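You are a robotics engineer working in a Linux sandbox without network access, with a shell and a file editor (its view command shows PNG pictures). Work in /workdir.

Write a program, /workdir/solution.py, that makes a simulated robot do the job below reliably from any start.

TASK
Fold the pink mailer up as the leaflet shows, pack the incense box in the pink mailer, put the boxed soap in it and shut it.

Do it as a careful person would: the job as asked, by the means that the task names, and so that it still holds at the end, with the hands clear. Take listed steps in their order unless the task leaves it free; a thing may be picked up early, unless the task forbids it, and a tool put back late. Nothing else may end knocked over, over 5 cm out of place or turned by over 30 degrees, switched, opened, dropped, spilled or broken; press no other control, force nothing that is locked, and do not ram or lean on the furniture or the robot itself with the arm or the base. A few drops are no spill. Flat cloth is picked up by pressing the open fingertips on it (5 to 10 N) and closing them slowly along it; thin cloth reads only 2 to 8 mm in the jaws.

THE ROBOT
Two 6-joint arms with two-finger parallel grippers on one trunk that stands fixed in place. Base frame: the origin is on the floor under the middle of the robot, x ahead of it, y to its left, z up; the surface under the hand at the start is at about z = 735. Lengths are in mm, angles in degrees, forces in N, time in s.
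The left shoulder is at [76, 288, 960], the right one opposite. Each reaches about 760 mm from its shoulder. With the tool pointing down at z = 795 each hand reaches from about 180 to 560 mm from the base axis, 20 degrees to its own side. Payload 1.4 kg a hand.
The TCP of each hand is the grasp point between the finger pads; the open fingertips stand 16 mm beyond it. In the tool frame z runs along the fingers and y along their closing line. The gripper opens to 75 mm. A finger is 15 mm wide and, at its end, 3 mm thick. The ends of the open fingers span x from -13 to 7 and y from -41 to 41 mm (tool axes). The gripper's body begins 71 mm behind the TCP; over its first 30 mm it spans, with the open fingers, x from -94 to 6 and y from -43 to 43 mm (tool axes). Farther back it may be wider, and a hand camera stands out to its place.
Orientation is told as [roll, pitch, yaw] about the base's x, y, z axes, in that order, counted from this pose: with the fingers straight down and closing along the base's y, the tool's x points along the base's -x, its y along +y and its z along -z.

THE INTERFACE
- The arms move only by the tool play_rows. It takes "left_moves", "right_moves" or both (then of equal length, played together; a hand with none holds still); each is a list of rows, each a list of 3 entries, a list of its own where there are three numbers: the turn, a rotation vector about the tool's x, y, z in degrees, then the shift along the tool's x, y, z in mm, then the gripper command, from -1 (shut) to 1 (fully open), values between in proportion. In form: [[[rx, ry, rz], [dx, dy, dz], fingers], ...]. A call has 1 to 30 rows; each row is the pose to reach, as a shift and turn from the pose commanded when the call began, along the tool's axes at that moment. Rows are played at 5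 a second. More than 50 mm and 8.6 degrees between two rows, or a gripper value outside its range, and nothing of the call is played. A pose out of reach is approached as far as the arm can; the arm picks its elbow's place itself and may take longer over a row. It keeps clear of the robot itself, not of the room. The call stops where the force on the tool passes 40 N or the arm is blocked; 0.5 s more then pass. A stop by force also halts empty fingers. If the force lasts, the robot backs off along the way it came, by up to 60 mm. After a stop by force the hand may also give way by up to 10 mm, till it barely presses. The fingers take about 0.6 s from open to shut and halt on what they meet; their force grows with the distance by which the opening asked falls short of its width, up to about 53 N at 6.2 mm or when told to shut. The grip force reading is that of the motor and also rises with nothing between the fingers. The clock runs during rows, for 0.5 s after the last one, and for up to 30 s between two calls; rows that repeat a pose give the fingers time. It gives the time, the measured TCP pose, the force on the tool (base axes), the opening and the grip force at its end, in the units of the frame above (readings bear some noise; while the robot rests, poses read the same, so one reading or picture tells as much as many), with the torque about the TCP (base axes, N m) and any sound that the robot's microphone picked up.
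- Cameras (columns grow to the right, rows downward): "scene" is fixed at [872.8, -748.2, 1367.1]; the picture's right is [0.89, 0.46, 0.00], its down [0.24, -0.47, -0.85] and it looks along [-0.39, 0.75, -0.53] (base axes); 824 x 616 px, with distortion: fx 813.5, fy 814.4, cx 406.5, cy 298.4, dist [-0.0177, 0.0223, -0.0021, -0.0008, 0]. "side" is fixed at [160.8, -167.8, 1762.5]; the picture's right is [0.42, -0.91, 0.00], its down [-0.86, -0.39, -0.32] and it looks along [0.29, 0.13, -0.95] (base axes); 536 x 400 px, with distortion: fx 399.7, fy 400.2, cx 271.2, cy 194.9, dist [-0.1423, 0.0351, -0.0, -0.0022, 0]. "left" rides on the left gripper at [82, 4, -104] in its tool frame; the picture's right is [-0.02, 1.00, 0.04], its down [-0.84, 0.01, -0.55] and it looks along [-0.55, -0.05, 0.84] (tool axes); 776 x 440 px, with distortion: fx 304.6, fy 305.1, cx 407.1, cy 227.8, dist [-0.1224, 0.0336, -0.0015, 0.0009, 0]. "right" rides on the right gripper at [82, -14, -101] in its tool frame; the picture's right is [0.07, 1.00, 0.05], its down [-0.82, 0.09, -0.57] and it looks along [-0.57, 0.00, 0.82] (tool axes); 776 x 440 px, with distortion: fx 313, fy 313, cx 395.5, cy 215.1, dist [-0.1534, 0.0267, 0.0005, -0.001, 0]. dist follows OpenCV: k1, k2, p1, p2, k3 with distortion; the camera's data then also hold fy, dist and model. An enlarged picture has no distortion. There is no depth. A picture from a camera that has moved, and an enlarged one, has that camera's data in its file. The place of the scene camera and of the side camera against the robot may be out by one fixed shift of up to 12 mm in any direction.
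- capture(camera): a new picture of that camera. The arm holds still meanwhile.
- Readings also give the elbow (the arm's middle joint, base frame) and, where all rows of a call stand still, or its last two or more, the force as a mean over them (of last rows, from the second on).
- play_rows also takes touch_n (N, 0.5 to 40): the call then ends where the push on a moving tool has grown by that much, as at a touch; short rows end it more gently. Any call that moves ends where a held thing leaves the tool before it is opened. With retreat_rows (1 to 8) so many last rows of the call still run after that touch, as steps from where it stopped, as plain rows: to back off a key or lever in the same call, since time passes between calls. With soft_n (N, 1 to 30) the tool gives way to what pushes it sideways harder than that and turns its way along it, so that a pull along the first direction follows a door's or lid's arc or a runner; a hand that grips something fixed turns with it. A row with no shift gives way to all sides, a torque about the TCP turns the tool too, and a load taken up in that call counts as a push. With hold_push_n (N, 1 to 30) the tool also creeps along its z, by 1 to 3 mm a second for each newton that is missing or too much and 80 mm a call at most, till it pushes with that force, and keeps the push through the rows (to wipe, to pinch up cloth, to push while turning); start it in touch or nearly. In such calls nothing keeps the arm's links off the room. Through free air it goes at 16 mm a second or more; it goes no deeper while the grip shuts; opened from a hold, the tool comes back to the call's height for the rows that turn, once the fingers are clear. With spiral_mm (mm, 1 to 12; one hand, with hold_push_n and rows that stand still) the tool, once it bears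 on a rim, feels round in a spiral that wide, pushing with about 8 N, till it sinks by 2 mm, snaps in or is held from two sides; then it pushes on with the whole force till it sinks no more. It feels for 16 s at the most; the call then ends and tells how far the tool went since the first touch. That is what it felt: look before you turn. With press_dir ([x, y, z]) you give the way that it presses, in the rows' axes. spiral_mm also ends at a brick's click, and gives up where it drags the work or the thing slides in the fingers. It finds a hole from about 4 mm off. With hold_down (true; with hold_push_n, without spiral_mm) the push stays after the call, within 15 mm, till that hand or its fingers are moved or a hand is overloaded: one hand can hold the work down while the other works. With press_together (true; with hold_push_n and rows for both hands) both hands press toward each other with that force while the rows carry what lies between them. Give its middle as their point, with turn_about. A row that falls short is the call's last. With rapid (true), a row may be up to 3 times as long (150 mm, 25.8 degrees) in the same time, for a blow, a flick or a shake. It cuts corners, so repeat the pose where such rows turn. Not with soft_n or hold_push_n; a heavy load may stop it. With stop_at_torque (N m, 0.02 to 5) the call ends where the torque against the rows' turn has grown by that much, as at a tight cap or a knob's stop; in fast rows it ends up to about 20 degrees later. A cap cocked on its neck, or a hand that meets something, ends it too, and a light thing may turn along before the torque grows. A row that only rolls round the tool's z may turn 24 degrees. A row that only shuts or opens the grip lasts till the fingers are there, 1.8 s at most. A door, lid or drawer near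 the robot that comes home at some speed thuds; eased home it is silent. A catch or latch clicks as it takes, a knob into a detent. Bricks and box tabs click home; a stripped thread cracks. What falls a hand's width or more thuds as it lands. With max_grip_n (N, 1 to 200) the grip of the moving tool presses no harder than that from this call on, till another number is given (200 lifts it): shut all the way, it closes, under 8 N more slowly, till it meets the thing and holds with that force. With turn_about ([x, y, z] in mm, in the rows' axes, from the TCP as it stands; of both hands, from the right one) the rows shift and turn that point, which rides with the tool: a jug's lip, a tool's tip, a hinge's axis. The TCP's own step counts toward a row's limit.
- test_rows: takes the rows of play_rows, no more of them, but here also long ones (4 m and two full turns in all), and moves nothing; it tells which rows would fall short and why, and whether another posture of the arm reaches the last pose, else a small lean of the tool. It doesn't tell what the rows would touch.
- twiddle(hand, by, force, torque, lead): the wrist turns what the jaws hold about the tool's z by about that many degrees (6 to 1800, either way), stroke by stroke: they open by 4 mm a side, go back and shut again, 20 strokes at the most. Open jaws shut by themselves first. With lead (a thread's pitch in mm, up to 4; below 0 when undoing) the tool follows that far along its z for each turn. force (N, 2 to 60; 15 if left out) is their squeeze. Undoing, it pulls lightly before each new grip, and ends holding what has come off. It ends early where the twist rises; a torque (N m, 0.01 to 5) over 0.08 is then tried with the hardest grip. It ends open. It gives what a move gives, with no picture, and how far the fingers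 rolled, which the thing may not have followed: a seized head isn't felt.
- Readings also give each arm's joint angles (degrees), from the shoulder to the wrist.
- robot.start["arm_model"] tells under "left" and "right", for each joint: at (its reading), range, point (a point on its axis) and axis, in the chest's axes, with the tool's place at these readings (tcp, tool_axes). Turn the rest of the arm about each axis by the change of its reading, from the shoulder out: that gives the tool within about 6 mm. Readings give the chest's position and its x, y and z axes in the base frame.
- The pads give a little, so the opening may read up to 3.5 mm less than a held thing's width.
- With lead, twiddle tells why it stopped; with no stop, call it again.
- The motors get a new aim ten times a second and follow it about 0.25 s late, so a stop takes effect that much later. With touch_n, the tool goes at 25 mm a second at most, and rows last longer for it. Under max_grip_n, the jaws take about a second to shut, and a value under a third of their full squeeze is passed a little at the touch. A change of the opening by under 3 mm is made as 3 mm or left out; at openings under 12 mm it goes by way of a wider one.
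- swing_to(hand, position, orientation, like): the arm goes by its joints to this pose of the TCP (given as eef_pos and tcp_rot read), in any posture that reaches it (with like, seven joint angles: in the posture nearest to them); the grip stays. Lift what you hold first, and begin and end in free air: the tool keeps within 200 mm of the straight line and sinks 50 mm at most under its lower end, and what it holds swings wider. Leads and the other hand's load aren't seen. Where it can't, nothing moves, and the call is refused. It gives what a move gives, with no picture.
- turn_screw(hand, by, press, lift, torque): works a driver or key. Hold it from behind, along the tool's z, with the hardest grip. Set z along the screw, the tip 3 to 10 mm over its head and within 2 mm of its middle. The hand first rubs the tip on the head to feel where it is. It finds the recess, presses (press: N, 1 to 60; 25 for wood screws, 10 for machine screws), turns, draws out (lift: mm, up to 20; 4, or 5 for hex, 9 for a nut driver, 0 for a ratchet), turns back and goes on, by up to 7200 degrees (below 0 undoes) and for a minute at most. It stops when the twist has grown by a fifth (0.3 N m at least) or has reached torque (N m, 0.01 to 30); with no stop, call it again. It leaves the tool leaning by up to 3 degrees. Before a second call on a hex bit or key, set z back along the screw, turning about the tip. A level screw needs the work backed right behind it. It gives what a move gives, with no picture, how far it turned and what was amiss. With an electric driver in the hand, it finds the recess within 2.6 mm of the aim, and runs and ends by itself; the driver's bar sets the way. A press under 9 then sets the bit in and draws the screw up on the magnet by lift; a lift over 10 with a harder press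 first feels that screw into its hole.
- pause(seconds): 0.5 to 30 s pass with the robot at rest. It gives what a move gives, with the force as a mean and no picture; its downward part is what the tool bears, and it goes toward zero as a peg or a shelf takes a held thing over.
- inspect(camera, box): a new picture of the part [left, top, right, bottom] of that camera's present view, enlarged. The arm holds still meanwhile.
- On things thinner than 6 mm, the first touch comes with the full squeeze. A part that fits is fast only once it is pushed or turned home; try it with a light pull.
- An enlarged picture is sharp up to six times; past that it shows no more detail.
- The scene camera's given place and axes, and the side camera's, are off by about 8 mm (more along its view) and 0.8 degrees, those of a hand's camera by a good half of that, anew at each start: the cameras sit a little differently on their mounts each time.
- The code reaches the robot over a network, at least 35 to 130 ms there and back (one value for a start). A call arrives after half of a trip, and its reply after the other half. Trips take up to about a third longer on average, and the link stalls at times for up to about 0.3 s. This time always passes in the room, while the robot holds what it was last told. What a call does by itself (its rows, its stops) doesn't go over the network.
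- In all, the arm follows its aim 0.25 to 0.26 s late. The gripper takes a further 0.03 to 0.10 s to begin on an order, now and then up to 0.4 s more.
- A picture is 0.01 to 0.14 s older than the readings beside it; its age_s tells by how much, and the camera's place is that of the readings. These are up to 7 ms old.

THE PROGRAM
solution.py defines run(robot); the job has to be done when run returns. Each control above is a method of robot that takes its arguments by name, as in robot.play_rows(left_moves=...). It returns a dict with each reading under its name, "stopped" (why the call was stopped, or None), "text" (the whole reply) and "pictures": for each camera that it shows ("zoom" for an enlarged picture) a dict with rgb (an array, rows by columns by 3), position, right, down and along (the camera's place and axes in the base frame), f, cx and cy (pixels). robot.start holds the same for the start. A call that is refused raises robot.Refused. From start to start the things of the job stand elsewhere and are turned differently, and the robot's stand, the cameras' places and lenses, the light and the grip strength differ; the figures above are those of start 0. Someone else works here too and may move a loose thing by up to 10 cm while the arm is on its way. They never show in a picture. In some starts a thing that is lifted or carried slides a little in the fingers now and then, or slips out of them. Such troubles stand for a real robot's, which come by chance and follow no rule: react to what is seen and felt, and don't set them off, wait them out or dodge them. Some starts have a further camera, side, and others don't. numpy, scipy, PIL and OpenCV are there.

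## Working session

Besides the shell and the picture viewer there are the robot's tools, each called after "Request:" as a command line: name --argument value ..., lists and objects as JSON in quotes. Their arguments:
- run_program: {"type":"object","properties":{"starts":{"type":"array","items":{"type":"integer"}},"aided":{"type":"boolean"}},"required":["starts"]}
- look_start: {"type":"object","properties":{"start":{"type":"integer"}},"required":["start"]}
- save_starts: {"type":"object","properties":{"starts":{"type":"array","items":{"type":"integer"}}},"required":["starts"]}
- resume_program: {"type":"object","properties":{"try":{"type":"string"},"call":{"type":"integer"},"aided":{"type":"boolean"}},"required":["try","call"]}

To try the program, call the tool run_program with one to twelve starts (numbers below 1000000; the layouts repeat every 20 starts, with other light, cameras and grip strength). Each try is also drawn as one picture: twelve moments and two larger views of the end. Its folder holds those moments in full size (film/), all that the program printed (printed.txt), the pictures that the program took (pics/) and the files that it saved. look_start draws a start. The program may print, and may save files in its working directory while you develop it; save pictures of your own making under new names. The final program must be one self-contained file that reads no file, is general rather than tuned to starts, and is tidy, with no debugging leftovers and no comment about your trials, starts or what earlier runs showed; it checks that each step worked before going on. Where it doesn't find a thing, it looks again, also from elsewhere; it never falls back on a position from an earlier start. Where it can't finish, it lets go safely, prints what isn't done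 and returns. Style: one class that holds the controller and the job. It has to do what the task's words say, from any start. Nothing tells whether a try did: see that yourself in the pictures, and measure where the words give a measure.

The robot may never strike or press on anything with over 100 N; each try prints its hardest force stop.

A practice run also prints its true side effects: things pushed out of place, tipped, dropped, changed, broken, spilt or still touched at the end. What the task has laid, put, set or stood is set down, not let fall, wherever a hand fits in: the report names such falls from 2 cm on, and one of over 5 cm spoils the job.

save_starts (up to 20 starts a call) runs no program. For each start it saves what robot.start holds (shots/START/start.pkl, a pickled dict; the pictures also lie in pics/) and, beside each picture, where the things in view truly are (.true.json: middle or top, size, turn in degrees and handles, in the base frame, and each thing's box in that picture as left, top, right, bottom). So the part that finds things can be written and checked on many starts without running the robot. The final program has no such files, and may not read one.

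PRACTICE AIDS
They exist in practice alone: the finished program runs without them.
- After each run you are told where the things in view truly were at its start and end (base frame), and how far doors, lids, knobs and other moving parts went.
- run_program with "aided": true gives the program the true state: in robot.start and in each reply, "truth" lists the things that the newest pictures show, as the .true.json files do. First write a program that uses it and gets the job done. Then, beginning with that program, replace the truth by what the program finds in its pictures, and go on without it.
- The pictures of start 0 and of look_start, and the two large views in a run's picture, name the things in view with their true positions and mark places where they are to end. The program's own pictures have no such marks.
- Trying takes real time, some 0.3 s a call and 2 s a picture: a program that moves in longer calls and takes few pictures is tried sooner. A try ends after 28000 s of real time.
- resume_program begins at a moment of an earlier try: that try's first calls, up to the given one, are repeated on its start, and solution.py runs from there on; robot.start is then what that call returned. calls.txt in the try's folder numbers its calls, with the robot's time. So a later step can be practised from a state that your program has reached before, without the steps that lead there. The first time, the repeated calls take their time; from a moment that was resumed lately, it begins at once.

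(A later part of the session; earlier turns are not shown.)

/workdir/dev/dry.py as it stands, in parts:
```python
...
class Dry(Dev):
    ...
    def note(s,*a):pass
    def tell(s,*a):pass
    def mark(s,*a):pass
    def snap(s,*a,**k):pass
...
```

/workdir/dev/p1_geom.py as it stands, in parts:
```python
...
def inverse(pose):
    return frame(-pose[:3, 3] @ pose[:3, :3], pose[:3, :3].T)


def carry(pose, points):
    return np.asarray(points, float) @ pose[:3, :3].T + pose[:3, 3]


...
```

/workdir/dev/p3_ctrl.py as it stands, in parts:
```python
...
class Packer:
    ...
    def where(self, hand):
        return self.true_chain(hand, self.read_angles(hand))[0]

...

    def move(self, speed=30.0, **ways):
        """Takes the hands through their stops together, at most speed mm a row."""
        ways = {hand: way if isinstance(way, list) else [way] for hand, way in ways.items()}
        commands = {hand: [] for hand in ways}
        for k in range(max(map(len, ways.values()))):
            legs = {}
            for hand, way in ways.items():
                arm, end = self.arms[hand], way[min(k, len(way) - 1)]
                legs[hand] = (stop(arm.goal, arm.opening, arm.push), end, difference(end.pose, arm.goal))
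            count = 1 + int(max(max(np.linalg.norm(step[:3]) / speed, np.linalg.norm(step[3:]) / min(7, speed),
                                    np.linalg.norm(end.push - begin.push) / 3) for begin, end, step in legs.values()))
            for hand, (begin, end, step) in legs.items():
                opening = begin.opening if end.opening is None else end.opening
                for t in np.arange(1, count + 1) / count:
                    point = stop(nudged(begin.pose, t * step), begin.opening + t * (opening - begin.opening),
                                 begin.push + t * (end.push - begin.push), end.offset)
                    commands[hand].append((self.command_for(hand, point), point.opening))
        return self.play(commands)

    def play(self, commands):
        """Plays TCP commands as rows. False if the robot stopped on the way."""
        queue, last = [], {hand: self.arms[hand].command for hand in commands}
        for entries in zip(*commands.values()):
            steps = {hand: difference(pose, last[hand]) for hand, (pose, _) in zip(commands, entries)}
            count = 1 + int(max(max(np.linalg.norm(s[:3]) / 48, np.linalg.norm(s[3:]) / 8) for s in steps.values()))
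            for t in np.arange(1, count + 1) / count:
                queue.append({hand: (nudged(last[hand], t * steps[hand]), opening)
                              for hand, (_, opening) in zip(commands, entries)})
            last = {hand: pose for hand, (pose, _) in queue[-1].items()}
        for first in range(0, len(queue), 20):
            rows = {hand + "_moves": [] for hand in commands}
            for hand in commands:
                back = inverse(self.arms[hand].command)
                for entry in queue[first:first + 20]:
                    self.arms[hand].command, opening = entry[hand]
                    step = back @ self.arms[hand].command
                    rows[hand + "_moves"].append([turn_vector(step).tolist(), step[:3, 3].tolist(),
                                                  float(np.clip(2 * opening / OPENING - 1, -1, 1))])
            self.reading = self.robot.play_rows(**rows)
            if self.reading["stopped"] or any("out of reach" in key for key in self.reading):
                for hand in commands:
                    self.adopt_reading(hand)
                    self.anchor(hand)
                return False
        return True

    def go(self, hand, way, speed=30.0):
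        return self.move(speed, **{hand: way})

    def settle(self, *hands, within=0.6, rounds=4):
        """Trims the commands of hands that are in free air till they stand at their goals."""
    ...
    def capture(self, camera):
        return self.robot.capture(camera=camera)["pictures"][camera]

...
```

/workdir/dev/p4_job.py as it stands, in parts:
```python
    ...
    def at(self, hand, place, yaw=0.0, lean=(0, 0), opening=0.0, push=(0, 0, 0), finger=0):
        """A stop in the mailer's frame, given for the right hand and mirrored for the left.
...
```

```bash
cd /workdir/dev; cat p4_job.py harness.py e.py build.py show.py
```

```text
    # ------------------------------------------------------------ stops on the mailer

    def at(self, hand, place, yaw=0.0, lean=(0, 0), opening=0.0, push=(0, 0, 0), finger=0):
        """A stop in the mailer's frame, given for the right hand and mirrored for the left.

        At yaw 0 the gripper's nose points to the lid. With finger, place is that of one finger's end.
        """
        s = SIDE[hand]
        pose = hand_pose(np.multiply(place, (s, 1, 1)), 90 + s * yaw, (s * lean[0], lean[1]))
        offset = s * finger * opening / 2
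        return stop(self.mailer @ pose @ frame((0, -offset, 0)), opening,
                    self.mailer[:3, :3] @ np.multiply(push, (s, 1, 1)), offset)

    def on_panel(self, hand, name, folds, place, yaw=0.0, lean=(0, 0), opening=0.0, push=(0, 0, 0), finger=0):
        """Like at(), with place and push given on the flat blank and carried along by the folds."""
        pose = panel_pose(sided("right", name), {sided("right", crease): angle for crease, angle in folds.items()})
        return self.at(hand, carry(pose, place), yaw, lean, opening, pose[:3, :3] @ push, finger)

    def lag(self, hand):
        """How far the hand stands from its goal, in the mailer's axes as at() takes them."""
        return (self.where(hand) - self.arms[hand].goal)[:3, 3] @ self.mailer[:3, :3] * (SIDE[hand], 1, 1)

    def rise(self, hand, height=110.0):
        """Lets go of any push and lifts the hand straight up to a height."""
        goal = self.arms[hand].goal
        self.go(hand, [stop(goal), stop(frame((0, 0, max(0, height - goal[2, 3]))) @ goal)], 25)

    def hold(self, hand, u, v, yaw=0.0, lean=(25, 0), force=20.0):
        """Presses the mailer down on the table."""
        def spot(z, push=0.0):
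            return self.at(hand, (u, v, z), yaw, lean, 0, (0, 0, -push))

        self.rise(hand)
        self.go(hand, [spot(110), spot(12)])
        self.go(hand, [spot(CARD), spot(0, force)], 6)

    # ------------------------------------------------------------ folding

    def pry(self, hand, name, edge, shares, angle):
        """Gives a flat crease its first bend, lifting a panel's outer edge by a pad's friction.

        shares tells how much each crease on the way bends; the first one takes the lasting bend.
        """
        def tip(out, z, push=(0, 0, 0)):
            return self.at(hand, (edge[0] + out, edge[1], z), 0, (6, 0), OPENING, push, -1)

        def lifted(a, push=4.5):
            folds = {sided(hand, crease): a if share == 1 else share * min(a, YIELD) for crease, share in shares.items()}
            motion = self.mailer @ panel_pose(sided(hand, name), folds) @ inverse(self.mailer)
            flat = tip(-2, 0, (-push, 0, min(a, YIELD) / 15)) if push else tip(15, 0)
            return stop(motion @ flat.pose, OPENING, motion[:3, :3] @ flat.push)

        self.rise(hand)
        for _ in range(4):
            self.go(hand, [tip(12, 110), tip(8, 6)])
            self.settle(hand, within=1.5)
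            self.go(hand, [tip(6, 1), tip(6, -0.5, (0, 0, -2)), tip(0, -0.5, (-1, 0, -2)), tip(-2, -0.5, (-4.5, 0, -2))], 4)
            self.tell("edge")
            for a in np.linspace(0, angle, 5)[1:]:
                self.go(hand, lifted(a), 5)
                self.tell("a%d" % a)
            held = np.linalg.norm(self.lag(hand)) < 9
            self.robot.pause(seconds=3 if held else 0.5)
            self.go(hand, lifted(angle, 0), 8)
            self.tell("let go")
            if held:
                return True
        return False

    def under_wing(self, hand, front, back, push=0.0, out=0.0):
        """A stop with the shut fingers under the lid's wing, at these folds of the two walls.

        For a fold of the front wall, that wall stays on the table and the floor turns up.
        """
        depth, gap = (np.interp(front + back, (30, 90, 140), span) for span in ((12, 20, 20), (16, 7, 5)))
        point = self.on_panel(hand, "wing", {"back": back, "lid": 5 * push, "wing": 6 * push},
                              (136 - depth + out, 190, -gap), 0, (50, 0), 0, (-0.6 * push, 0, push))
        motion = self.mailer @ panel_pose("front", {"front": -front}) @ inverse(self.mailer)
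        point.pose[:3, 3], point.push = carry(motion, point.pose[:3, 3]), motion[:3, :3] @ point.push
        point.pose[2, 3] = max(point.pose[2, 3], 4)
        return point

    def crease_back(self):
        self.hold("left", 20, 20)
        self.pry("right", "wing", (136.1, 192), {"back": 1, "lid": 0.5, "wing": 0.65}, 34)
        self.folds["back"] = 14

    def crease_front(self):
        self.hold("left", 20, -82)
        self.go("right", [self.under_wing("right", 0, 25, out=45), self.under_wing("right", 0, 8, out=35)])
        self.go("right", self.under_wing("right", 0, 8), 10)
        self.tell("under")
        for a in (5, 15, 25, 35, 45):
            self.go("right", self.under_wing("right", a, 20, 1), 8)
            self.tell("a%d" % a)
        self.robot.pause(seconds=3)
        self.go("right", [self.under_wing("right", a, 15, 0.3) for a in (35, 20, 5)] + [self.under_wing("right", 0, 8)], 12)
        self.go("right", self.under_wing("right", 0, 8, out=35))
        self.rise("left")
        self.folds["front"] = 24

    def raise_front(self):
        def tip(angle, push=0.0, out=0.0):
            depth, gap = (np.interp(angle, (15, 70), span) for span in ((6, 16), (13, 2)))
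            lean = (angle / 10, -np.interp(angle, (15, 40, 90, 140), (20, 28, 25, 0)))
            return self.on_panel("right", "front", {"front": angle}, (65, depth - 121.7 - out, -gap), 90, lean, 0,
                                 (0, push * cos(min(angle + 20, 90)), push))

        self.hold("left", 42, 10)
        self.rise("right")
        self.go("right", [self.at("right", (65, -135, 110), 90, (0, -10)), tip(15, out=14)])
        self.settle("right", within=2)
        self.go("right", tip(17), 6)
        for a, f in ((30, 2), (45, 3), (60, 3), (80, 3), (100, 2.5), (120, 2), (142, 2.5)):
            self.go("right", tip(a, f), 6)
            self.tell("a%d" % a)
        self.robot.pause(seconds=4)
        self.go("right", [tip(a) for a in (120, 100, 80, 65)], 12)
        self.folds["front"] = 80
        self.rise("right")

    def raise_back(self):
        self.hold("left", 25, -15, -55, (20, -15))
        self.go("right", [self.at("right", (190, 100, 110), 0, (40, 0)), self.under_wing("right", 0, 8, out=35)])
        self.go("right", self.under_wing("right", 0, 8), 10)
        for a in (25, 45, 60, 75, 90):
            self.go("right", self.under_wing("right", 0, a, 1.5), 10)
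            self.tell("a%d" % a)
        self.robot.pause(seconds=2)
        self.go("right", [self.under_wing("right", 0, a) for a in (75, 60, 45, 30)], 15)
        self.folds["back"] = 45
        self.hold("left", 150, -10, 0, (35, 0))
        self.tell("reheld")
        for a in (45, 60, 75, 90, 105, 120, 132, 142):
            self.go("right", self.under_wing("right", 0, a, min(1, a / 90)), 10)
            self.tell("a%d" % a)
        self.robot.pause(seconds=4)
        self.go("right", [self.under_wing("right", 0, a) for a in (125, 110, 95, 80, 65)], 15)
        self.go("right", self.under_wing("right", 0, 62, out=50))
        self.folds["back"] = 78

    def look_at_blank(self, hand):
        view = self.blank_view(hand)
        pose = self.camera_pose(hand) @ inverse(view.camera)
        self.mailer = on_table(*pose[:2, 3], heading(pose))
        self.note("blank", view.agreeing, pose[:3, 3], turn_vector(pose))

    def square_blank(self, goal):
        for _ in range(7):
            swing = wrapped(heading(goal) - heading(self.mailer))
            if abs(swing) < 3 and np.linalg.norm((goal - self.mailer)[:2, 3]) < 10:
                return
            swing = np.clip(swing, -40, 40)
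            x, y = self.mailer[:2, 3]

            def press(hand, t, z, force):
                centre = (1 - t) * np.array([x, y]) + t * goal[:2, 3]
                spot = carry(on_table(*centre, (t - 0.5) * swing), (0, -SIDE[hand] * 100, z))
                return stop(hand_pose(spot, 0, (-5, -SIDE[hand] * 15)), 0, (0, 0, -force))

            self.move(**{hand: [press(hand, 0, 70, 0), press(hand, 0, 12, 0)] for hand in HANDS})
            self.settle(*HANDS, within=2)
            self.move(7, **{hand: [press(hand, 0, 0, 0)] + [press(hand, t, -1, 5) for t in np.linspace(0, 1, 5)]
                            + [press(hand, 1, 3, 0)] for hand in HANDS})
            self.move(**{hand: press(hand, 1, 110, 0) for hand in HANDS})
            self.look_at_blank("right")



import pickle, base64, zlib, time, traceback
np.set_printoptions(precision=1, suppress=True, linewidth=220)
SHORT = {'front wall':'F','back wall':'B','lid':'lid','tuck flap':'tuck'}
for _s in ('left','right'):
    for _a,_b in (('front ear','fe'),('back ear','be'),('outer wall','o'),('wall top','t'),('inner wall','i'),('lid wing','w')): SHORT[_s+' '+_a]=_s[0].upper()+_b
class Proxy:
    def __init__(s, robot, n=0):
        s._r=robot; s.n=n; s.last={}; s.start=robot.start; s.Refused=robot.Refused; s.truth={}; s.fresh=set(); s.log=open('log.txt','w'); s.eat(robot.start)
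    def eat(s,r):
        s.fresh=set()
        for t in r.get('truth',[]) or []: s.truth[t['name']]=t; s.fresh.add(t['name'])
    def __getattr__(s,name):
        f=getattr(s._r,name)
        def call(**kw):
            r=f(**kw); s.n+=1; s.eat(r)
            extra={k:v for k,v in r.items() if k not in('text','t','truth','pictures','taken') and not k.startswith(('left_','right_','chest','left joints allow','right joints allow')) and v is not None}
            if extra and name!='inspect': print('  !',s.n,name,str(extra)[:400],file=s.log,flush=True)
            return r
        return call
class Dev(Packer):
    snaps=True; nsnap=0
    def note(s,*a):
        print(*[round(float(v),2) if isinstance(v,(float,np.floating)) else v for v in a],file=s.robot.log,flush=True)
    def mark(s,name):
        d={k:v for k,v in s.__dict__.items() if k!='robot'}
        d['lenses']={k:dict(v,rgb=np.zeros_like(v['rgb'])) for k,v in s.lenses.items()}
        d['reading']={k:v for k,v in s.reading.items() if k!='pictures'}
        pickle.dump((s.robot.n,d,s.robot.truth),open(f'ck_{name}.pkl','wb')); s.note('== mark',name,'call',s.robot.n,'t',s.reading['t'])
    def fixz(s):
        s.levelling[2]+=1.4; s.folds={}
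        for k in s.fixed: s.fixed[k]=frame((0,0,1.4))@s.fixed[k]
        for a in s.arms.values(): a.goal=frame((0,0,1.4))@a.goal
    def true_mailer(s):
        m=s.robot.truth['pink mailer']; return on_table(m['centre'][0],m['centre'][1],m['yaw'])
    def tell(s,label=''):
        T=s.robot.truth; o=[]
        if 'pink mailer' in T:
            m=T['pink mailer']; x='%s y%d t%d'%([int(v) for v in m['centre']],m['yaw'],m['tilt'])+('' if 'pink mailer' in s.robot.fresh else '?')
            if x!=s.robot.last.get('m'): o.append(x); s.robot.last['m']=x
            for a,b in SHORT.items():
                n='pink mailer '+a
                if n in T and abs(T[n]['now']-(0 if label.endswith('!') else s.robot.last.get(b,0)))>=1:
                    o.append('%s:%.0f%s'%(b,T[n]['now'],'' if n in s.robot.fresh else '?')); s.robot.last[b]=T[n]['now']
        for h in HANDS:
            w=s.where(h)
            if (w[2,3]<185 or abs(w[1,3])<300) and np.abs(w[:3,3]-s.robot.last.get(h,0)).max()>1:
                s.robot.last[h]=w[:3,3]
                B=inverse(s.mailer); f=lambda v,p=0:','.join('%.*f'%(p,x) for x in v)
                o.append('| %s %s e %s F %s w%.1f'%(h[0].upper(),f(carry(B,w[:3,3]),1),f(B[:3,:3]@(w-s.arms[h].goal)[:3,3],1),f(B[:3,:3]@s.reading[h+'_force']),s.reading[h+'_grip_width']))
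        s.note(label,*o)
    def snap(s,label,cams=('scene',),at=None,r=None):
        if s.snaps:
            pts=np.array([[u,v,z] for u in(-190,190) for v in(-110,170) for z in(0,150)]) if at is None else np.array(at)+r*np.r_[np.eye(3),-np.eye(3)]
            for c in cams:
                if c in HANDS: p=s.capture(c); pose=s.camera_pose(c)
                elif c in s.fixed: p,pose=s.zoom(c,carry(s.mailer,pts))
                else: continue
                s.nsnap+=1; n='s%03d_%s_%s'%(s.nsnap,label.replace(' ','_'),c)
                cv2.imwrite(n+'.png',p['rgb'][:,:,::-1])
                pickle.dump(dict(pic={k:v for k,v in p.items() if k!='rgb'},pose=pose,mailer=s.mailer,hands={h:(s.where(h),s.reading[h+'_grip_width']) for h in HANDS},truth={k:s.robot.truth[k] for k in s.robot.fresh}),open(n+'.pkl','wb'))
        s.tell(label)
def run(robot):
    t0=time.time()
    if STATE:
        n,d,tr=pickle.loads(zlib.decompress(base64.b64decode(STATE)))
        s=Dev.__new__(Dev); s.__dict__.update(d); s.robot=Proxy(robot,n); s.robot.truth={**tr,**s.robot.truth}; s.nsnap=0
    else: s=Dev(Proxy(robot))
    try: experiment(s)
    except Exception: s.note(traceback.format_exc()); print('EXC',traceback.format_exc()[-300:])
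    s.note('real time',int(time.time()-t0),'calls',s.robot.n)
def experiment(s):
    s.fixz(); s.park('left'); s.capture('scene')
    def T(v,z,f=0,a=0,w=75): return s.at('right',(30,v,z),90,(0,a-1.3),w,(0,0,-f),-1)
    def tips(l):
        s.tell(l); w=s.reading['right_grip_width']; s.note('   tips',*carry(inverse(s.mailer)@s.where('right'),[(0,w/2,0),(0,-w/2,0)])[:,1:],s.reading['right_gripper_force'])
    s.go('right',[T(-52,110),T(-52,10)]); s.settle('right'); s.mark('over')
    for f,w in ((12,60),(18,60),(12,55)):
        s.go('right',[T(-52,30),T(-52,10)]); s.settle('right'); tips('over')
        s.go('right',[T(-52,3),T(-52,1,f)],5); tips('down')
        s.go('right',[T(-54,1,f,0,w)]*4,5); tips('shut')
        for a in (8,16,24,32,40):
            s.go('right',T(-55,1,f,a,w),4); tips('a%d'%a)
        ok=s.robot.truth['pink mailer front wall']['now']>25
        if ok: s.robot.pause(seconds=2)
        s.go('right',[T(-55,3,0,40,75),T(-55,50,0,20,75)],6); s.tell('rel!')
        if ok: break
    s.mark('set')
import sys,glob,pickle,base64,zlib
d='/workdir/dev/'
src=''.join(open(f).read() for f in sorted(glob.glob(d+'p[0-9]*.py')))+open(d+'harness.py').read()+open(d+sys.argv[1]).read()
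st=''
if len(sys.argv)>2:
    f=glob.glob(f'/workdir/runs/{sys.argv[2]}*/ck_{sys.argv[3]}.pkl')[0];b=open(f,'rb').read();st=base64.b64encode(zlib.compress(b)).decode()
    print('resume',f.split('/')[3],'call',pickle.loads(b)[0])
src+=f'\nSTATE={st!r}\n'
compile(src,'solution.py','exec');open('/workdir/solution.py','w').write(src)
# show.py [run-prefix] [cols] [width] [filter]: prints log of newest run and tiles its snaps into /tmp/a.jpg
import sys,glob,cv2,numpy as np,os,re
a=sys.argv[1:]+[None]*4
run=sorted(glob.glob('/workdir/runs/'+(a[0] if a[0] and a[0]!='-' else '')+'*'))[-1];cols=int(a[1] or 3);w=int(a[2] or 520);h=w*3//4
print(run)
if not a[3] and os.path.exists(run+'/log.txt'): print(open(run+'/log.txt').read()[-7000:])
ims=[]
for f in sorted(glob.glob(run+'/s[0-9]*.png')):
    if a[3] and not re.search(a[3],os.path.basename(f)): continue
    im=cv2.imread(f)
    if im.shape[1]/im.shape[0]>1.5: m=(im.shape[1]-im.shape[0]*4//3)//2;im=im[:,m:-m]
    im=cv2.resize(im,(w,h),interpolation=cv2.INTER_AREA);im=(255*np.clip(im/np.percentile(im,99.5),0,1)**.75).astype(np.uint8)
    cv2.putText(im,os.path.basename(f)[1:-4],(4,16),0,.5,(0,255,255),1,cv2.LINE_AA);ims.append(im)
if ims:
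    cols=min(cols,len(ims))
    while len(ims)%cols: ims.append(ims[0]*0)
    cv2.imwrite('/tmp/a.jpg',np.vstack([np.hstack(ims[i:i+cols]) for i in range(0,len(ims),cols)]))
```

```bash
cd /workdir/dev; cat p2_vision.py dry.py shapes.py lib.py; cat /workdir/runs/025*/log.txt
```

```text
# ---------------------------------------------------------------- pictures

def told_pose(picture):
    """The camera's pose in the base frame, as the picture tells it."""
    u, _, v = np.linalg.svd(np.array([picture["right"], picture["down"], picture["along"]]).T)
    return frame(picture["position"], u @ v)


def project(picture, camera, points):
    """Pixels of points; what is behind or far beside the camera lands outside the picture."""
    local = (np.asarray(points, float) - camera[:3, 3]) @ camera[:3, :3]
    depth = np.maximum(local[..., 2], 1e-3)
    x, y = local[..., 0] / depth, local[..., 1] / depth
    k1, k2, p1, p2, k3 = picture.get("dist", np.zeros(5))
    r = np.minimum(x * x + y * y, 4.0)
    x, y = np.clip(x, -9, 9), np.clip(y, -9, 9)
    x, y = x * k + 2 * p1 * x * y + p2 * (r + 2 * x * x), y * k + p1 * (r + 2 * y * y) + 2 * p2 * x * y
    return np.stack([picture["f"] * x + picture["cx"], picture.get("fy", picture["f"]) * y + picture["cy"]], -1)


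def in_view(picture, pixels, margin=3):
    height, width = picture["rgb"].shape[:2]
    return np.all((pixels > margin) & (pixels < [width - 1 - margin, height - 1 - margin]), -1)


def sample(image, pixels):
    """Image values on a two-dimensional array of pixels."""
    return cv2.remap(image, pixels.astype(np.float32), None, cv2.INTER_LINEAR, borderMode=cv2.BORDER_REPLICATE)


def smoothed(picture, blur=0.6):
    return cv2.GaussianBlur(picture["rgb"].astype(np.float32), (0, 0), blur)


PINK = np.array([0.35, -1.0, 0.65], np.float32)


def plan_view(picture, camera, height, cell):
    """The picture laid on a level plane: its colours, where it is seen, and the plane's points."""
    x, y = np.meshgrid(np.arange(80, 860, cell), np.arange(-620, 620, cell), indexing="ij")
    points = np.stack([x, y, np.full(x.shape, height)], -1)
    pixels = project(picture, camera, points)
    return sample(smoothed(picture, 0.8), pixels), in_view(picture, pixels), points


def search_blank(picture, camera, cell=4.0):
    """The best place of the flat blank's outline in a picture: a score and a pose."""
    colours, seen, points = plan_view(picture, camera, CARD, cell)
    pink = cv2.GaussianBlur(np.log(colours + 12) @ PINK, (0, 0), 1.0)
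    slope = np.stack(np.gradient(pink), -1)
    slope *= seen[..., None] / (np.linalg.norm(slope, axis=-1, keepdims=True) + 0.012)
    spectrum = np.fft.rfft2(cv2.GaussianBlur(slope, (0, 0), 1.0), axes=(0, 1))
    outline, normals = edge_points(BLANK_EDGES)
    best = (-1.0, None)
    for yaw in range(-180, 180, 3):
        axes = turn((0, 0, yaw))
        cells = np.round(outline @ axes.T / cell).astype(int)
        stencil = np.zeros_like(slope)
        np.add.at(stencil, (cells[:, 0], cells[:, 1]), -(normals @ axes.T)[:, :2] / len(outline))
        match = np.fft.irfft2((spectrum * np.fft.rfft2(stencil, axes=(0, 1)).conj()).sum(-1), pink.shape)
        if match.max() > best[0]:
            x, y, _ = points.reshape(-1, 3)[match.argmax()]
            best = (match.max(), on_table(x, y, yaw))
    return best


def across_edges(picture, camera, points, normals, tangents):
    """Pixels of edge points and the outward direction across each edge in the picture."""
    pixels = project(picture, camera, points)
    across = (project(picture, camera, points + tangents) - pixels)[:, ::-1] * [1, -1]
    across /= np.linalg.norm(across, axis=1, keepdims=True) + 1e-9
    outward = np.sum(across * (project(picture, camera, points + normals) - pixels), 1)
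    return pixels, across * np.sign(outward)[:, None]


def peaks(strength, steps):
    """For each row, the place and height of its highest inner peak (height 0 if it has none)."""
    k = np.argmax(strength[:, 4:-4], 1) + 4
    before, top, after = (strength[np.arange(len(k)), k + d] for d in (-1, 0, 1))
    place = steps[k] + 0.5 * np.clip(0.5 * (before - after) / (before - 2 * top + after - 1e-9), -1, 1)
    return place, top * ((top >= before) & (top >= after))


def fit_flat_blank(picture, camera, reaches=(40, 40, 25, 15, 8, 5, 3, 3)):
    """Refines a camera's pose in the flat blank's frame; also counts the edge points that agree."""
    colours = smoothed(picture)
    pink, light = colours @ PINK, colours.sum(2)
    for reach in reaches:
        points, normals = edge_points(BLANK_EDGES + (SLOT_EDGES if reach < 5 else []))
        pixels, across = across_edges(picture, camera, points, normals, np.cross((0, 0, 1), normals))
        steps = np.arange(-reach - 2, reach + 2.1, 0.5)
        profile = sample(pink, pixels[:, None] + across[:, None] * steps[:, None])
        place, height = peaks(-2 * gaussian_filter1d(profile, 1.5, axis=1, order=1), steps)
        found = pixels + across * place[:, None]
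        inside, outside = sample(light, np.array([found - 2 * across, found + 6 * across]))
        good = in_view(picture, pixels) & (height > 0.007 * inside) & (outside > 0.65 * inside)
        if good.sum() < 40:
            return camera, 0

        def misses(step):
            return np.sum((project(picture, nudged(camera, step), points[good]) - found[good]) * across[good], 1)

        step = solve(misses, np.zeros(6), [20, 20, 20, 5, 5, 5], reach / 6, rounds=2)
        agreeing = int(np.sum(np.abs(misses(step)) < 0.7))
        camera = nudged(camera, step)
    return camera, agreeing


APEXES = np.array([[3.0, -38.8, 15.0], [3.0, 38.8, 15.0]])


def find_apex(light, guess):
    """The pixel of a dark fingertip's end near a guess, or None."""
    zoom, half = 4, 32
    patch = cv2.resize(cv2.getRectSubPix(light, (2 * half, 2 * half), tuple(map(float, guess))),
                       None, fx=zoom, fy=zoom, interpolation=cv2.INTER_CUBIC)
    dark, level = np.percentile(patch[-8 * zoom:], 6), np.percentile(patch, 60)
    for _ in range(2):
        _, labels = cv2.connectedComponents((patch < (dark + level) / 2).astype(np.uint8))
        foot = labels[-1][labels[-1] > 0]
        if not len(foot):
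            return None
        rows, columns = np.nonzero(labels == np.bincount(foot).argmax())
        top, middle = rows.min(), columns[rows < rows.min() + 3 * zoom].mean()
        if top < 4 * zoom:
            return None
        level = patch[top - 3 * zoom, int(middle)]
    return guess + np.array([middle + 0.5, top]) / zoom - half


import sys,os,inspect as insp
os.chdir('/tmp');src=open('/workdir/solution.py').read();exec(compile(src,'/workdir/solution.py','exec'));exec(open('/workdir/dev/shapes.py').read())
n,d,tr=pickle.loads(zlib.decompress(base64.b64decode(STATE)))
LIM=float(sys.argv[1]) if len(sys.argv)>1 else 22
CL=float(sys.argv[2]) if len(sys.argv)>2 else 10
def _pc(p):
    g=np.stack(np.meshgrid(np.arange(-228,228,4.),np.arange(-122,294,4.)),-1).reshape(-1,2);o=p.outline[:,:2].astype(np.float32)
    g=g[np.all((g>=o.min(0))&(g<=o.max(0)),1)];g=[q for q in g if cv2.pointPolygonTest(o,tuple(q),False)>=0]
    for a,b in zip(o,np.roll(o,1,0)): g+=list(np.linspace(a,b,int(np.linalg.norm(a-b)/3)+2))
    return np.c_[np.array(g),np.full(len(g),1.5)]
PC={k:_pc(p) for k,p in PANELS.items()};PN=np.concatenate([[k]*len(v) for k,v in PC.items()])
class Dry(Dev):
    dry=True;rows=0;calls=0
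    def note(s,*a):pass
    def tell(s,*a):pass
    def mark(s,*a):pass
    def snap(s,*a,**k):pass
    def settle(s,*a,**k):pass
    def capture(s,*a,**k):pass
    def look(s,*a,**k):return True
    def on_panel(s,hand,name,folds,*a,**k):
        r=Packer.on_panel(s,hand,name,folds,*a,**k);r.folds={(f if f in PANELS else hand+' '+f):v for f,v in folds.items()};r.touch=name;return r
    def command_for(s,h,pt):
        r=Packer.command_for(s,h,pt);a=s.arms[h]
        s.tr[h].append((a.aim,a.angles,a.opening,difference(pt.pose,s.true_chain(h,a.angles)[0])));return r
    def read_angles(s,h): return s.arms[h].angles
    def move(s,speed=30.,grip=None,**ways):
        ways={h:w if isinstance(w,list) else [w] for h,w in ways.items()};s.W={};s.calls+=1;K=max(map(len,ways.values()))
        s.f1=dict(s.folds,**s.held)
        for k in range(K):
            leg={h:w[min(k,len(w)-1)] for h,w in ways.items()};s.f0=s.f1;s.held={};s.k='%d/%d'%(k,K);s.touch=getattr(s,'lt','#');s.lt='#'
            for p in leg.values():
                if hasattr(p,'folds'): s.held=p.folds;s.touch=s.lt=p.touch
            s.f1=dict(s.folds,**s.held);Packer.move(s,speed,**leg)
        o=['%s %.0f %s'%(k,*v) for k,v in s.W.items()]
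        if o:
            fr=[f for f in insp.stack()[1:] if f.function!='go' and 'solution' in f.filename]
            print('<'.join('%s:%d'%(f.function,f.lineno) for f in fr[:2]),'::',' | '.join(o))
        return True
    def worst(s,k,v,lim,t):
        if v<lim and v<s.W.get(k,(1e9,))[0]: s.W[k]=(v,t+' @'+s.k)
    def play(s,cmds,*a,**kw):
        N=max(map(len,s.tr.values()));s.rows+=N
        for i in range(N):
            T={h:s.tr[h][i] if s.tr[h] else (s.arms[h].aim,s.arms[h].angles,s.arms[h].opening,np.zeros(6)) for h in HANDS}
            for k in (0,1):
                c=clearance(s,{h:T[h][k] for h in HANDS},{h:T[h][2] for h in HANDS});s.worst('shelf',c[2],LIM,'');s.worst('arms',c[0],LIM,c[1])
            t=(i+1)/N;f={k:s.f0.get(k,0)*(1-t)+t*v for k,v in s.f1.items()}
            C=np.concatenate([carry(s.mailer@panel_pose(k,f),v) for k,v in PC.items()]);up=C[:,2]>6
            for h in HANDS:
                s.worst('ik '+h,-np.linalg.norm(T[h][3]),-3,str(T[h][1].round()))
                A=arm_cloud(s,h,T[h][1],T[h][2],True);near=np.char.startswith(NAMES,'f')&(NAMES!='fore')&(np.concatenate(list(CLOUDS.values()))[:,2]>-32)
                s.worst('table '+h,A[~near,2].min(),CL,NAMES[~near][A[~near,2].argmin()])
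                for m,c in ((~near,up),(near,up&~np.char.endswith(PN,s.touch))):
                    if c.any():
                        dd,j=cKDTree(C[c],balanced_tree=False).query(A[m],distance_upper_bound=CL);k=dd.argmin()
                        if dd[k]<CL: s.worst(h[0].upper()+'~'+PN[c][j[k]],dd[k],CL,NAMES[m][k])
        s.tr={h:[] for h in HANDS}
        return True
if os.path.exists('/workdir/dev/dry_extra.py'): exec(open('/workdir/dev/dry_extra.py').read())
s=Dry.__new__(Dry);s.folds={};s.held={};s.__dict__.update(d);s.robot=SimpleNamespace(truth=tr,fresh=set(tr),n=0,pause=lambda **k:s.reading);s.tr={h:[] for h in HANDS}
experiment(s);print('dry: rows',s.rows,'calls',s.calls)
from scipy.spatial import ConvexHull,cKDTree
def _box(x,y,z): return np.array([[a,b,c] for a in x for b in y for c in z],float)
def _cyl(a,b,r):
    a=np.array(a,float);b=np.array(b,float);d=(b-a)/np.linalg.norm(b-a);u=np.cross(d,[.3,.5,.81]);u/=np.linalg.norm(u);v=np.cross(d,u)
    return np.array([e+r*(u*np.cos(t)+v*np.sin(t)) for e in(a,b) for t in np.arange(10)*np.pi/5])
SECT=[(0,-6.5,2.3),(-29,-32,7),(-54,-55,18),(-69,-94,24),(-84,-94,24)]
def finger_hulls(s): return [np.r_[_box((a[1],6.3),(0,s*a[2]),(a[0],)),_box((b[1],6.3),(0,s*b[2]),(b[0],))] for a,b in zip(SECT,SECT[1:])]
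BODY=[_box((-94,6),(-43,43),(-85,-104)),_cyl((-44,0,-104),(-44,0,-205),30),_box((-95,-73),(-15,15),(-104,-125))]
def cloud(hulls,gap=6):
    P=[]
    for h in hulls:
        for tri in h[ConvexHull(h).simplices]:
            n=int(max(np.linalg.norm(tri-np.roll(tri,1,0),axis=1))/gap)+1
            P+=[(i*tri[0]+j*tri[1]+(n-i-j)*tri[2])/n for i in range(n+1) for j in range(n+1-i)]
    P=np.array(P);_,k=np.unique(np.round(P/gap*1.3),axis=0,return_index=True);return P[k]
CAM=[_box((-15,80),(-4,4),(-130,-140)),_box((74,102),(-14,14),(-120,-150))]
WRIST=[_cyl((36,0,0),(97,0,0),30),_box((-30,90),(-20,20),(25,48)),_cyl((0,-36,74),(0,36,74),33)]
FORE=[_box((20,225),(-20,20),(0,50))]
PARTS={'f+':finger_hulls(1),'f-':finger_hulls(-1),'body':BODY,'cam':CAM,'wrist':WRIST,'fore':FORE}
CLOUDS={k:cloud(v,12 if k=='fore' else 7) for k,v in PARTS.items()}
def part_poses(s,h,q,w,true=False):
    T,d,p=chain(s.arms[h].model,q);tip=T@FINGER_END
    c=p[5]+d[5]*((p[4]-p[5])@d[5]);x=(p[4]-c)/np.linalg.norm(p[4]-c);z=p[3]-c;z-=x*(z@x);z/=np.linalg.norm(z)
    f=(p[3]-p[2])/np.linalg.norm(p[3]-p[2]);y=np.cross(z,x)
    P={'f+':tip@frame((0,w/2,0)),'f-':tip@frame((0,-w/2,0)),'body':tip,'cam':tip,'wrist':frame(c,np.array([x,y,z]).T),'fore':frame(p[2],np.array([f,y,np.cross(f,y)]).T)}
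    G=s.true_chain(h,q)[0]@inverse(tip) if true else frame((0,0,225))
    return {k:G@v for k,v in P.items()}
NAMES=np.concatenate([[k]*len(v) for k,v in CLOUDS.items()])
def arm_cloud(s,h,q,w,true=False): return np.concatenate([carry(P,CLOUDS[k]) for k,P in part_poses(s,h,q,w,true).items()])
def clearance(s,qs,ws):
    A,B=[arm_cloud(s,h,qs[h],ws[h]) for h in HANDS]
    d,i=cKDTree(B,balanced_tree=False).query(A,distance_upper_bound=45);k=d.argmin()
    sh=min(np.hypot(np.maximum(C[:,0]-150,0),np.maximum(abs(C[:,2]-130)-30,0)).min() for C in (A,B))
    return (d[k],NAMES[k]+'/'+NAMES[i[k]],sh) if d[k]<45 else (45,'',sh)
import glob,pickle
exec(''.join(open(f).read() for f in sorted(glob.glob('/workdir/dev/p[0-9]*.py'))));exec(open('/workdir/dev/shapes.py').read())
np.set_printoptions(precision=1,suppress=True,linewidth=200)
def load(run,name):
    n,d,tr=pickle.load(open(glob.glob(f'/workdir/runs/{run}*/ck_{name}.pkl')[0],'rb'));s=Packer.__new__(Packer);s.__dict__.update(d);s.note=print;return s
== mark over call 96 t 120.2
over [384, -1, 745] y-95 t0 | R 30.3,-89.5,8.8 e 0.3,-0.0,-0.3 F 1,-0,-0 w75.0
   tips [-127.     7.9] [-52.    9.7] 0.0
down | R 28.8,-92.4,-0.6 e -1.2,-2.9,-0.7 F 1,-0,14 w75.0
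   tips [-129.9   -1. ] [-54.9  -0.1] 0.0
shut [386, -1, 745] y-95 t0 | R 29.8,-90.8,0.1 e -0.2,-6.8,-0.2 F -0,-1,12 w60.7
   tips [-121.2   -0.1] [-60.5   0.3] 3.0
a8 | R 29.7,-90.0,4.0 e -0.3,-5.2,-0.5 F 2,-2,10 w60.1
   tips [-119.7    8. ] [-60.2   0. ] 0.0
a16 | R 29.3,-88.2,8.4 e -0.7,-4.2,-0.2 F 1,-2,12 w59.8
   tips [-117.    16.4] [-59.4   0.3] 0.0
a24 | R 29.1,-86.1,12.4 e -0.9,-3.4,-0.2 F 2,-3,12 w59.6
   tips [-113.3   24.3] [-58.8   0.4] 0.1
a32 [387, -1, 745] y-95 t0 | R 29.2,-83.6,15.9 e -0.8,-2.8,-0.4 F 2,-3,12 w59.6
   tips [-109.1   31.3] [-58.1   0.5] 0.1
a40 | R 29.1,-79.7,19.2 e -0.9,-1.3,-0.6 F -3,-0,11 w59.4
   tips [-102.8   37.8] [-56.6   0.5] 0.0
rel! [386, -2, 745] y-95 t0 | R 29.6,-89.5,61.5 e -0.4,1.0,-0.5 F -0,0,0 w75.0
over | R 27.5,-86.9,10.6 e -2.5,2.6,1.4 F 2,-1,0 w75.0
   tips [-124.4    9.5] [-49.4  11.6] 0.1
down | R 28.8,-89.7,-1.1 e -1.2,-0.2,-1.3 F -0,0,19 w75.0
   tips [-127.2   -1.7] [-52.2  -0.6] 0.0
shut [387, -2, 745] y-95 t0
   tips [-120.2   -1.3] [-58.3  -0.9] 10.0
a8 F:8 | R 29.0,-88.7,3.5 e -1.0,-3.9,-1.0 F 1,-3,16 w61.5
   tips [-119.2    7.3] [-58.2  -0.3] 7.2
a16 F:0 | R 28.8,-86.3,7.7 e -1.2,-2.3,-0.9 F 2,-3,16 w59.8
   tips [-115.2   15.5] [-57.4  -0. ] 0.0
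a24 | R 28.2,-84.3,11.6 e -1.8,-1.6,-1.0 F 1,-3,15 w59.8
   tips [-111.8   23.2] [-56.7  -0.1] 0.0
a32 | R 28.4,-80.8,15.0 e -1.6,0.0,-1.3 F 2,-4,15 w59.6
   tips [-106.5   30.1] [-55.1  -0.1] 0.0
a40 | R 28.5,-77.2,17.6 e -1.5,1.2,-2.1 F 2,-4,16 w59.4
   tips [-100.6   36. ] [-53.9  -0.7] 0.1
rel! | R 27.9,-89.4,62.5 e -2.1,1.1,0.5 F -2,2,-0 w72.9
over | R 30.3,-89.0,9.6 e 0.3,0.5,0.4 F 1,-0,0 w72.9
   tips [-125.5    8.6] [-52.6  10.6] 0.1
down | R 31.7,-92.4,-0.4 e 1.7,-2.9,-0.5 F 1,1,12 w72.9
   tips [-128.8   -0.9] [-55.9   0.1] 0.3
shut [389, -2, 745] y-95 t0 | R 31.2,-90.2,0.6 e 1.2,-8.7,0.2 F -0,-1,12 w54.8
   tips [-117.6    0.7] [-62.8   0.4] 1.5
a8 | R 31.0,-89.4,4.6 e 1.0,-7.1,0.4 F 0,-1,12 w54.4
   tips [-116.4    8.4] [-62.5   0.9] 0.1
a16 | R 30.7,-88.0,8.1 e 0.7,-6.4,0.1 F 1,-2,10 w54.2
   tips [-114.    15.5] [-61.9   0.7] 0.1
a24 | R 30.6,-86.0,12.2 e 0.6,-5.6,0.6 F 1,-2,8 w54.2
   tips [-110.8   23.1] [-61.2   1.3] 0.1
a32 | R 30.6,-83.5,14.5 e 0.6,-4.9,-0.6 F 1,-3,10 w54.2
   tips [-106.7   28.5] [-60.3   0.5] 0.0
a40 | R 30.4,-80.1,17.8 e 0.4,-3.7,-0.3 F 1,-2,10 w54.0
   tips [-101.1   34.9] [-59.2   0.8] 0.0
rel! | R 29.1,-92.8,63.6 e -0.9,-2.3,1.6 F -1,2,0 w75.0
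== mark set call 135 t 171.5
real time 83 calls 135
```

View /workdir/start0/pics/000_scene.png

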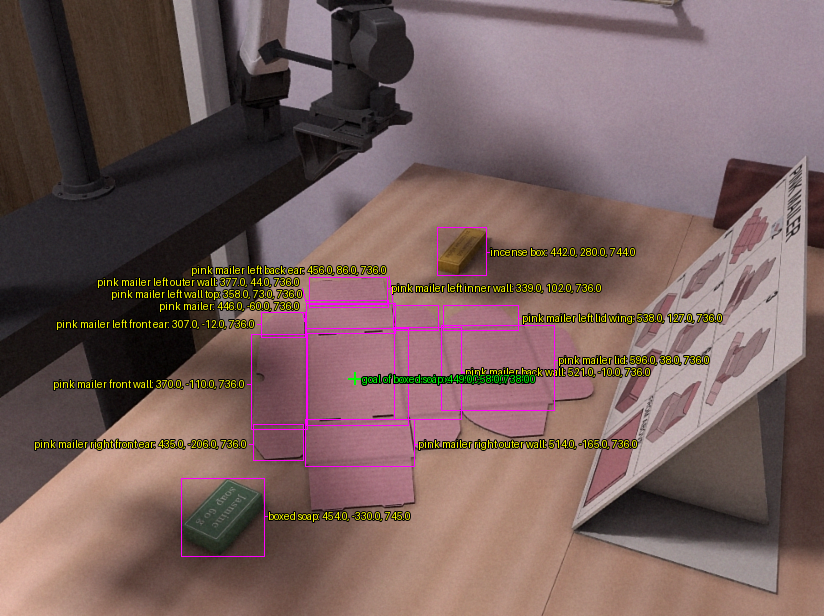

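```bash
cd /workdir/dev; python3 - <<'E'
import re
s=open('p3_ctrl.py').read()
s=s.replace('''    def move(self, speed=30.0, **ways):
        """Takes the hands through their stops together, at most speed mm a row."""''','''    def move(self, speed=30.0, grip=None, **ways):
        """Takes the hands through their stops together, at most speed mm a row; grip limits the squeeze."""''')
s=s.replace("return self.play(commands)\n","return self.play(commands, {\"max_grip_n\": grip} if grip else {})\n")
s=s.replace("def play(self, commands):","def play(self, commands, options):").replace("play_rows(**rows)","play_rows(**rows, **options)")
s=s.replace('''    def go(self, hand, way, speed=30.0):
        return self.move(speed, **{hand: way})''','''    def go(self, hand, way, speed=30.0, grip=None):
        return self.move(speed, grip, **{hand: way})

    def width(self, hand):
        return self.reading[hand + "_grip_width"]''')
open('p3_ctrl.py','w').write(s)
s=open('dry.py').read()
s=s.replace("    def capture(s,*a,**k):pass\n","    def capture(s,*a,**k):pass\n    def width(s,h):return s.arms[h].opening\n")
open('dry.py','w').write(s)
E
cat > e.py <<'E'
def experiment(s):
    h='right'; c=np.array([30,-59.]); d=np.array([0,-1.]); L=62.7; yaw=90; inner=-1
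    def T(out,z,lean,w,f=0,finger=inner,sq=0):
        p=s.at(h,(*(c+out*d),z),yaw,-lean*d,w,(0,0,-f),finger); p.opening=max(0,w-sq); return p
    def tips(l):
        s.tell(l); w=s.reading['right_grip_width']; s.note('   tips',*carry(inverse(s.mailer)@s.where('right'),[(0,w/2,0),(0,-w/2,0)])[:,1:],w,s.reading['right_gripper_force'])
    s.note(s.arms[h].model.range.T)
    w=L+4
    s.go(h,T(L+8,6,-7,w,0,-inner)); s.settle(h,within=1.5)
    s.go(h,[T(L+7,-.5,-7,w,1,-inner),T(L-2,-.5,-7,w,1,-inner)],4); tips('edge')
    s.go(h,[T(-6,2,-4.5,w,3),T(-6,1,-4.5,w,18)],4); tips('down')
    s.go(h,[T(-5,1,-4.5,w,18,sq=10)]*5,4,grip=10); tips('squeeze')
    for a in (0,8,16,24,36,50):
        s.go(h,T(-4,1,a,w-2,18,sq=8),2 if a<1 else 4); tips('a%d'%a)
    for k in range(2):
        s.robot.pause(seconds=1.5)
        s.go(h,[T(-3,1,a,75,12)]*3,5); tips('open')
        s.go(h,T(-3,1,3,75,12),6); tips('back')
        for w in (62,50,40,30,20,10,0):
            s.go(h,[T(-3,1,3,w+3,18,sq=3)]*4,4); tips('w%d'%w)
            if s.width(h)>w+4: break
        w=s.width(h)
        for a in (25,50):
            s.go(h,T(-3,1,a,w,18,sq=8),5); tips('a%d'%a)
    s.snap('end')
    s.mark('set')
E
cd ..; python3 dev/build.py e.py 025 over; python3 dev/dry.py
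```

```text
resume 025_start14 call 96
experiment:856 :: ik right -9 [ 38.  68.  55.  85.  57. -52.] @0/1
experiment:859 :: ik right -9 [ 38.  68.  56.  85.  56. -52.] @0/3
experiment:860 :: ik right -4 [ 40.  67.  56.  85.  59. -51.] @0/1
experiment:866 :: ik right -11 [ 37.  74.  49.  85.  58. -53.] @0/1
experiment:859 :: ik right -11 [ 37.  73.  50.  85.  57. -53.] @0/3
experiment:860 :: ik right -4 [ 40.  67.  56.  85.  59. -51.] @0/1
experiment:866 :: ik right -11 [ 37.  74.  49.  85.  58. -53.] @0/1
dry: rows 156 calls 32
```

```bash
cd /workdir; sed -i 's/(0,8,16,24,36,50)/(0,8,16,24,34,43)/; s/for a in (25,50)/for a in (25,43)/; s/range(2)/range(3)/' dev/e.py; python3 dev/build.py e.py 025 over; python3 dev/dry.py
```

```text
resume 025_start14 call 96
experiment:856 :: ik right -3 [ 40.  68.  55.  85.  60. -51.] @0/1
experiment:859 :: ik right -3 [ 40.  68.  55.  85.  60. -51.] @0/3
experiment:866 :: ik right -5 [ 38.  73.  48.  85.  61. -52.] @0/1
experiment:859 :: ik right -5 [ 38.  73.  49.  85.  61. -52.] @0/3
experiment:866 :: ik right -5 [ 38.  73.  48.  85.  61. -52.] @0/1
experiment:859 :: ik right -5 [ 38.  73.  49.  85.  61. -52.] @0/3
experiment:866 :: ik right -5 [ 38.  73.  48.  85.  61. -52.] @0/1
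dry: rows 211 calls 43
```

Request:
resume_program --try "025_start14" --call 96 --aided true

```text
start 14: the program ran to its end; ended at 171 s after 34 calls; force stops 0; side effects: mailer front is still touched; picture: runs/026_start14/film.png
truly, at the start (base frame, mm): pink mailer middle [419.0, -46.0, 745.0], turned -113.0 degrees; incense box middle [421.0, 310.0, 753.0], turned -90.0 degrees; pink mailer inside top [422.0, -47.0, 747.0], turned -113.0 degrees; boxed soap middle [439.0, -341.0, 754.0], turned -99.0 degrees; pink mailer left front ear middle [383.0, 96.0, 745.0], turned to -0.0 degrees (shut 90.0, open 0.0); pink mailer front wall middle [336.0, -10.0, 745.0], turned to 0.0 degrees (shut 90.0, open 0.0); pink mailer left outer wall middle [468.0, 69.0, 745.0], turned to -0.0 degrees (shut 90.0, open 0.0); pink mailer left wall top middle [482.0, 101.0, 745.0], turned to 0.0 degrees (shut 90.0, open 0.0); pink mailer left inner wall middle [496.0, 133.0, 745.0], turned to 0.0 degrees (shut 90.0, open 0.0); pink mailer right front ear middle [291.0, -117.0, 745.0], turned to -0.0 degrees (shut 90.0, open 0.0); pink mailer left back ear middle [547.0, 26.0, 745.0], turned to 0.0 degrees (shut 90.0, open 0.0); pink mailer back wall middle [502.0, -82.0, 745.0], turned to -0.0 degrees (shut 90.0, open 0.0); pink mailer right outer wall middle [369.0, -160.0, 745.0], turned to -0.0 degrees (shut 90.0, open 0.0); pressing board middle [466.0, 69.0, 638.0], turned -89.0 degrees; pink mailer right wall top middle [355.0, -192.0, 745.0], turned to 0.0 degrees (shut 90.0, open 0.0); pink mailer right back ear middle [454.0, -188.0, 745.0], turned to 0.0 degrees (shut 90.0, open 0.0)
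truly, at the end (base frame, mm): pink mailer middle [377.0, 1.0, 745.0], turned -95.0 degrees; incense box middle [421.0, 310.0, 753.0], turned -90.0 degrees; pink mailer inside top [381.0, 0.0, 747.0], turned -95.0 degrees; boxed soap middle [439.0, -341.0, 754.0], turned -99.0 degrees; pink mailer front wall middle [306.0, 7.0, 774.0], turned to 66.9 degrees (shut 90.0, open 0.0); pink mailer right front ear middle [296.0, -109.0, 773.0], turned to 0.0 degrees (shut 90.0, open 0.0); pink mailer right outer wall middle [366.0, -124.0, 745.0], turned to 0.0 degrees (shut 90.0, open 0.0); pink mailer left front ear middle [317.0, 123.0, 773.0], turned to 0.0 degrees (shut 90.0, open 0.0); pink mailer right wall top middle [363.0, -158.0, 745.0], turned to 0.0 degrees (shut 90.0, open 0.0); pink mailer back wall middle [468.0, -7.0, 745.0], turned to -0.0 degrees (shut 90.0, open 0.0); pink mailer left outer wall middle [389.0, 125.0, 745.0], turned to 0.0 degrees (shut 90.0, open 0.0); pink mailer right inner wall middle [360.0, -193.0, 745.0], turned to -0.0 degrees (shut 90.0, open 0.0); pink mailer right back ear middle [456.0, -123.0, 745.0], turned to 0.0 degrees (shut 90.0, open 0.0); pink mailer left wall top middle [392.0, 160.0, 745.0], turned to 0.0 degrees (shut 90.0, open 0.0); pink mailer left back ear middle [477.0, 108.0, 745.0], turned to 0.0 degrees (shut 90.0, open 0.0); pink mailer left inner wall middle [395.0, 194.0, 745.0], turned to 0.0 degrees (shut 90.0, open 0.0)
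truly, parts that move: pink mailer left front ear turns from 90 (shut) to 0 (open) degrees: -0 at the start, -0 to -0 on the way, 0 at the end; pink mailer front wall turns from 90 (shut) to 0 (open) degrees: 0 at the start, 0 to 66.9 on the way, 66.9 at the end; pink mailer left outer wall turns from 90 (shut) to 0 (open) degrees: -0 at the start, -0 to -0 on the way, 0 at the end; pink mailer left wall top turns from 90 (shut) to 0 (open) degrees: 0 at the start, 0 to 0 on the way, 0 at the end; pink mailer left inner wall turns from 90 (shut) to 0 (open) degrees: 0 at the start, 0 to 0 on the way, 0 at the end; pink mailer right front ear turns from 90 (shut) to 0 (open) degrees: -0 at the start, -0 to -0 on the way, 0 at the end; pink mailer left back ear turns from 90 (shut) to 0 (open) degrees: 0 at the start, 0 to 0 on the way, 0 at the end; pink mailer back wall turns from 90 (shut) to 0 (open) degrees: -0 at the start, -0 to -0 on the way, -0 at the end
```

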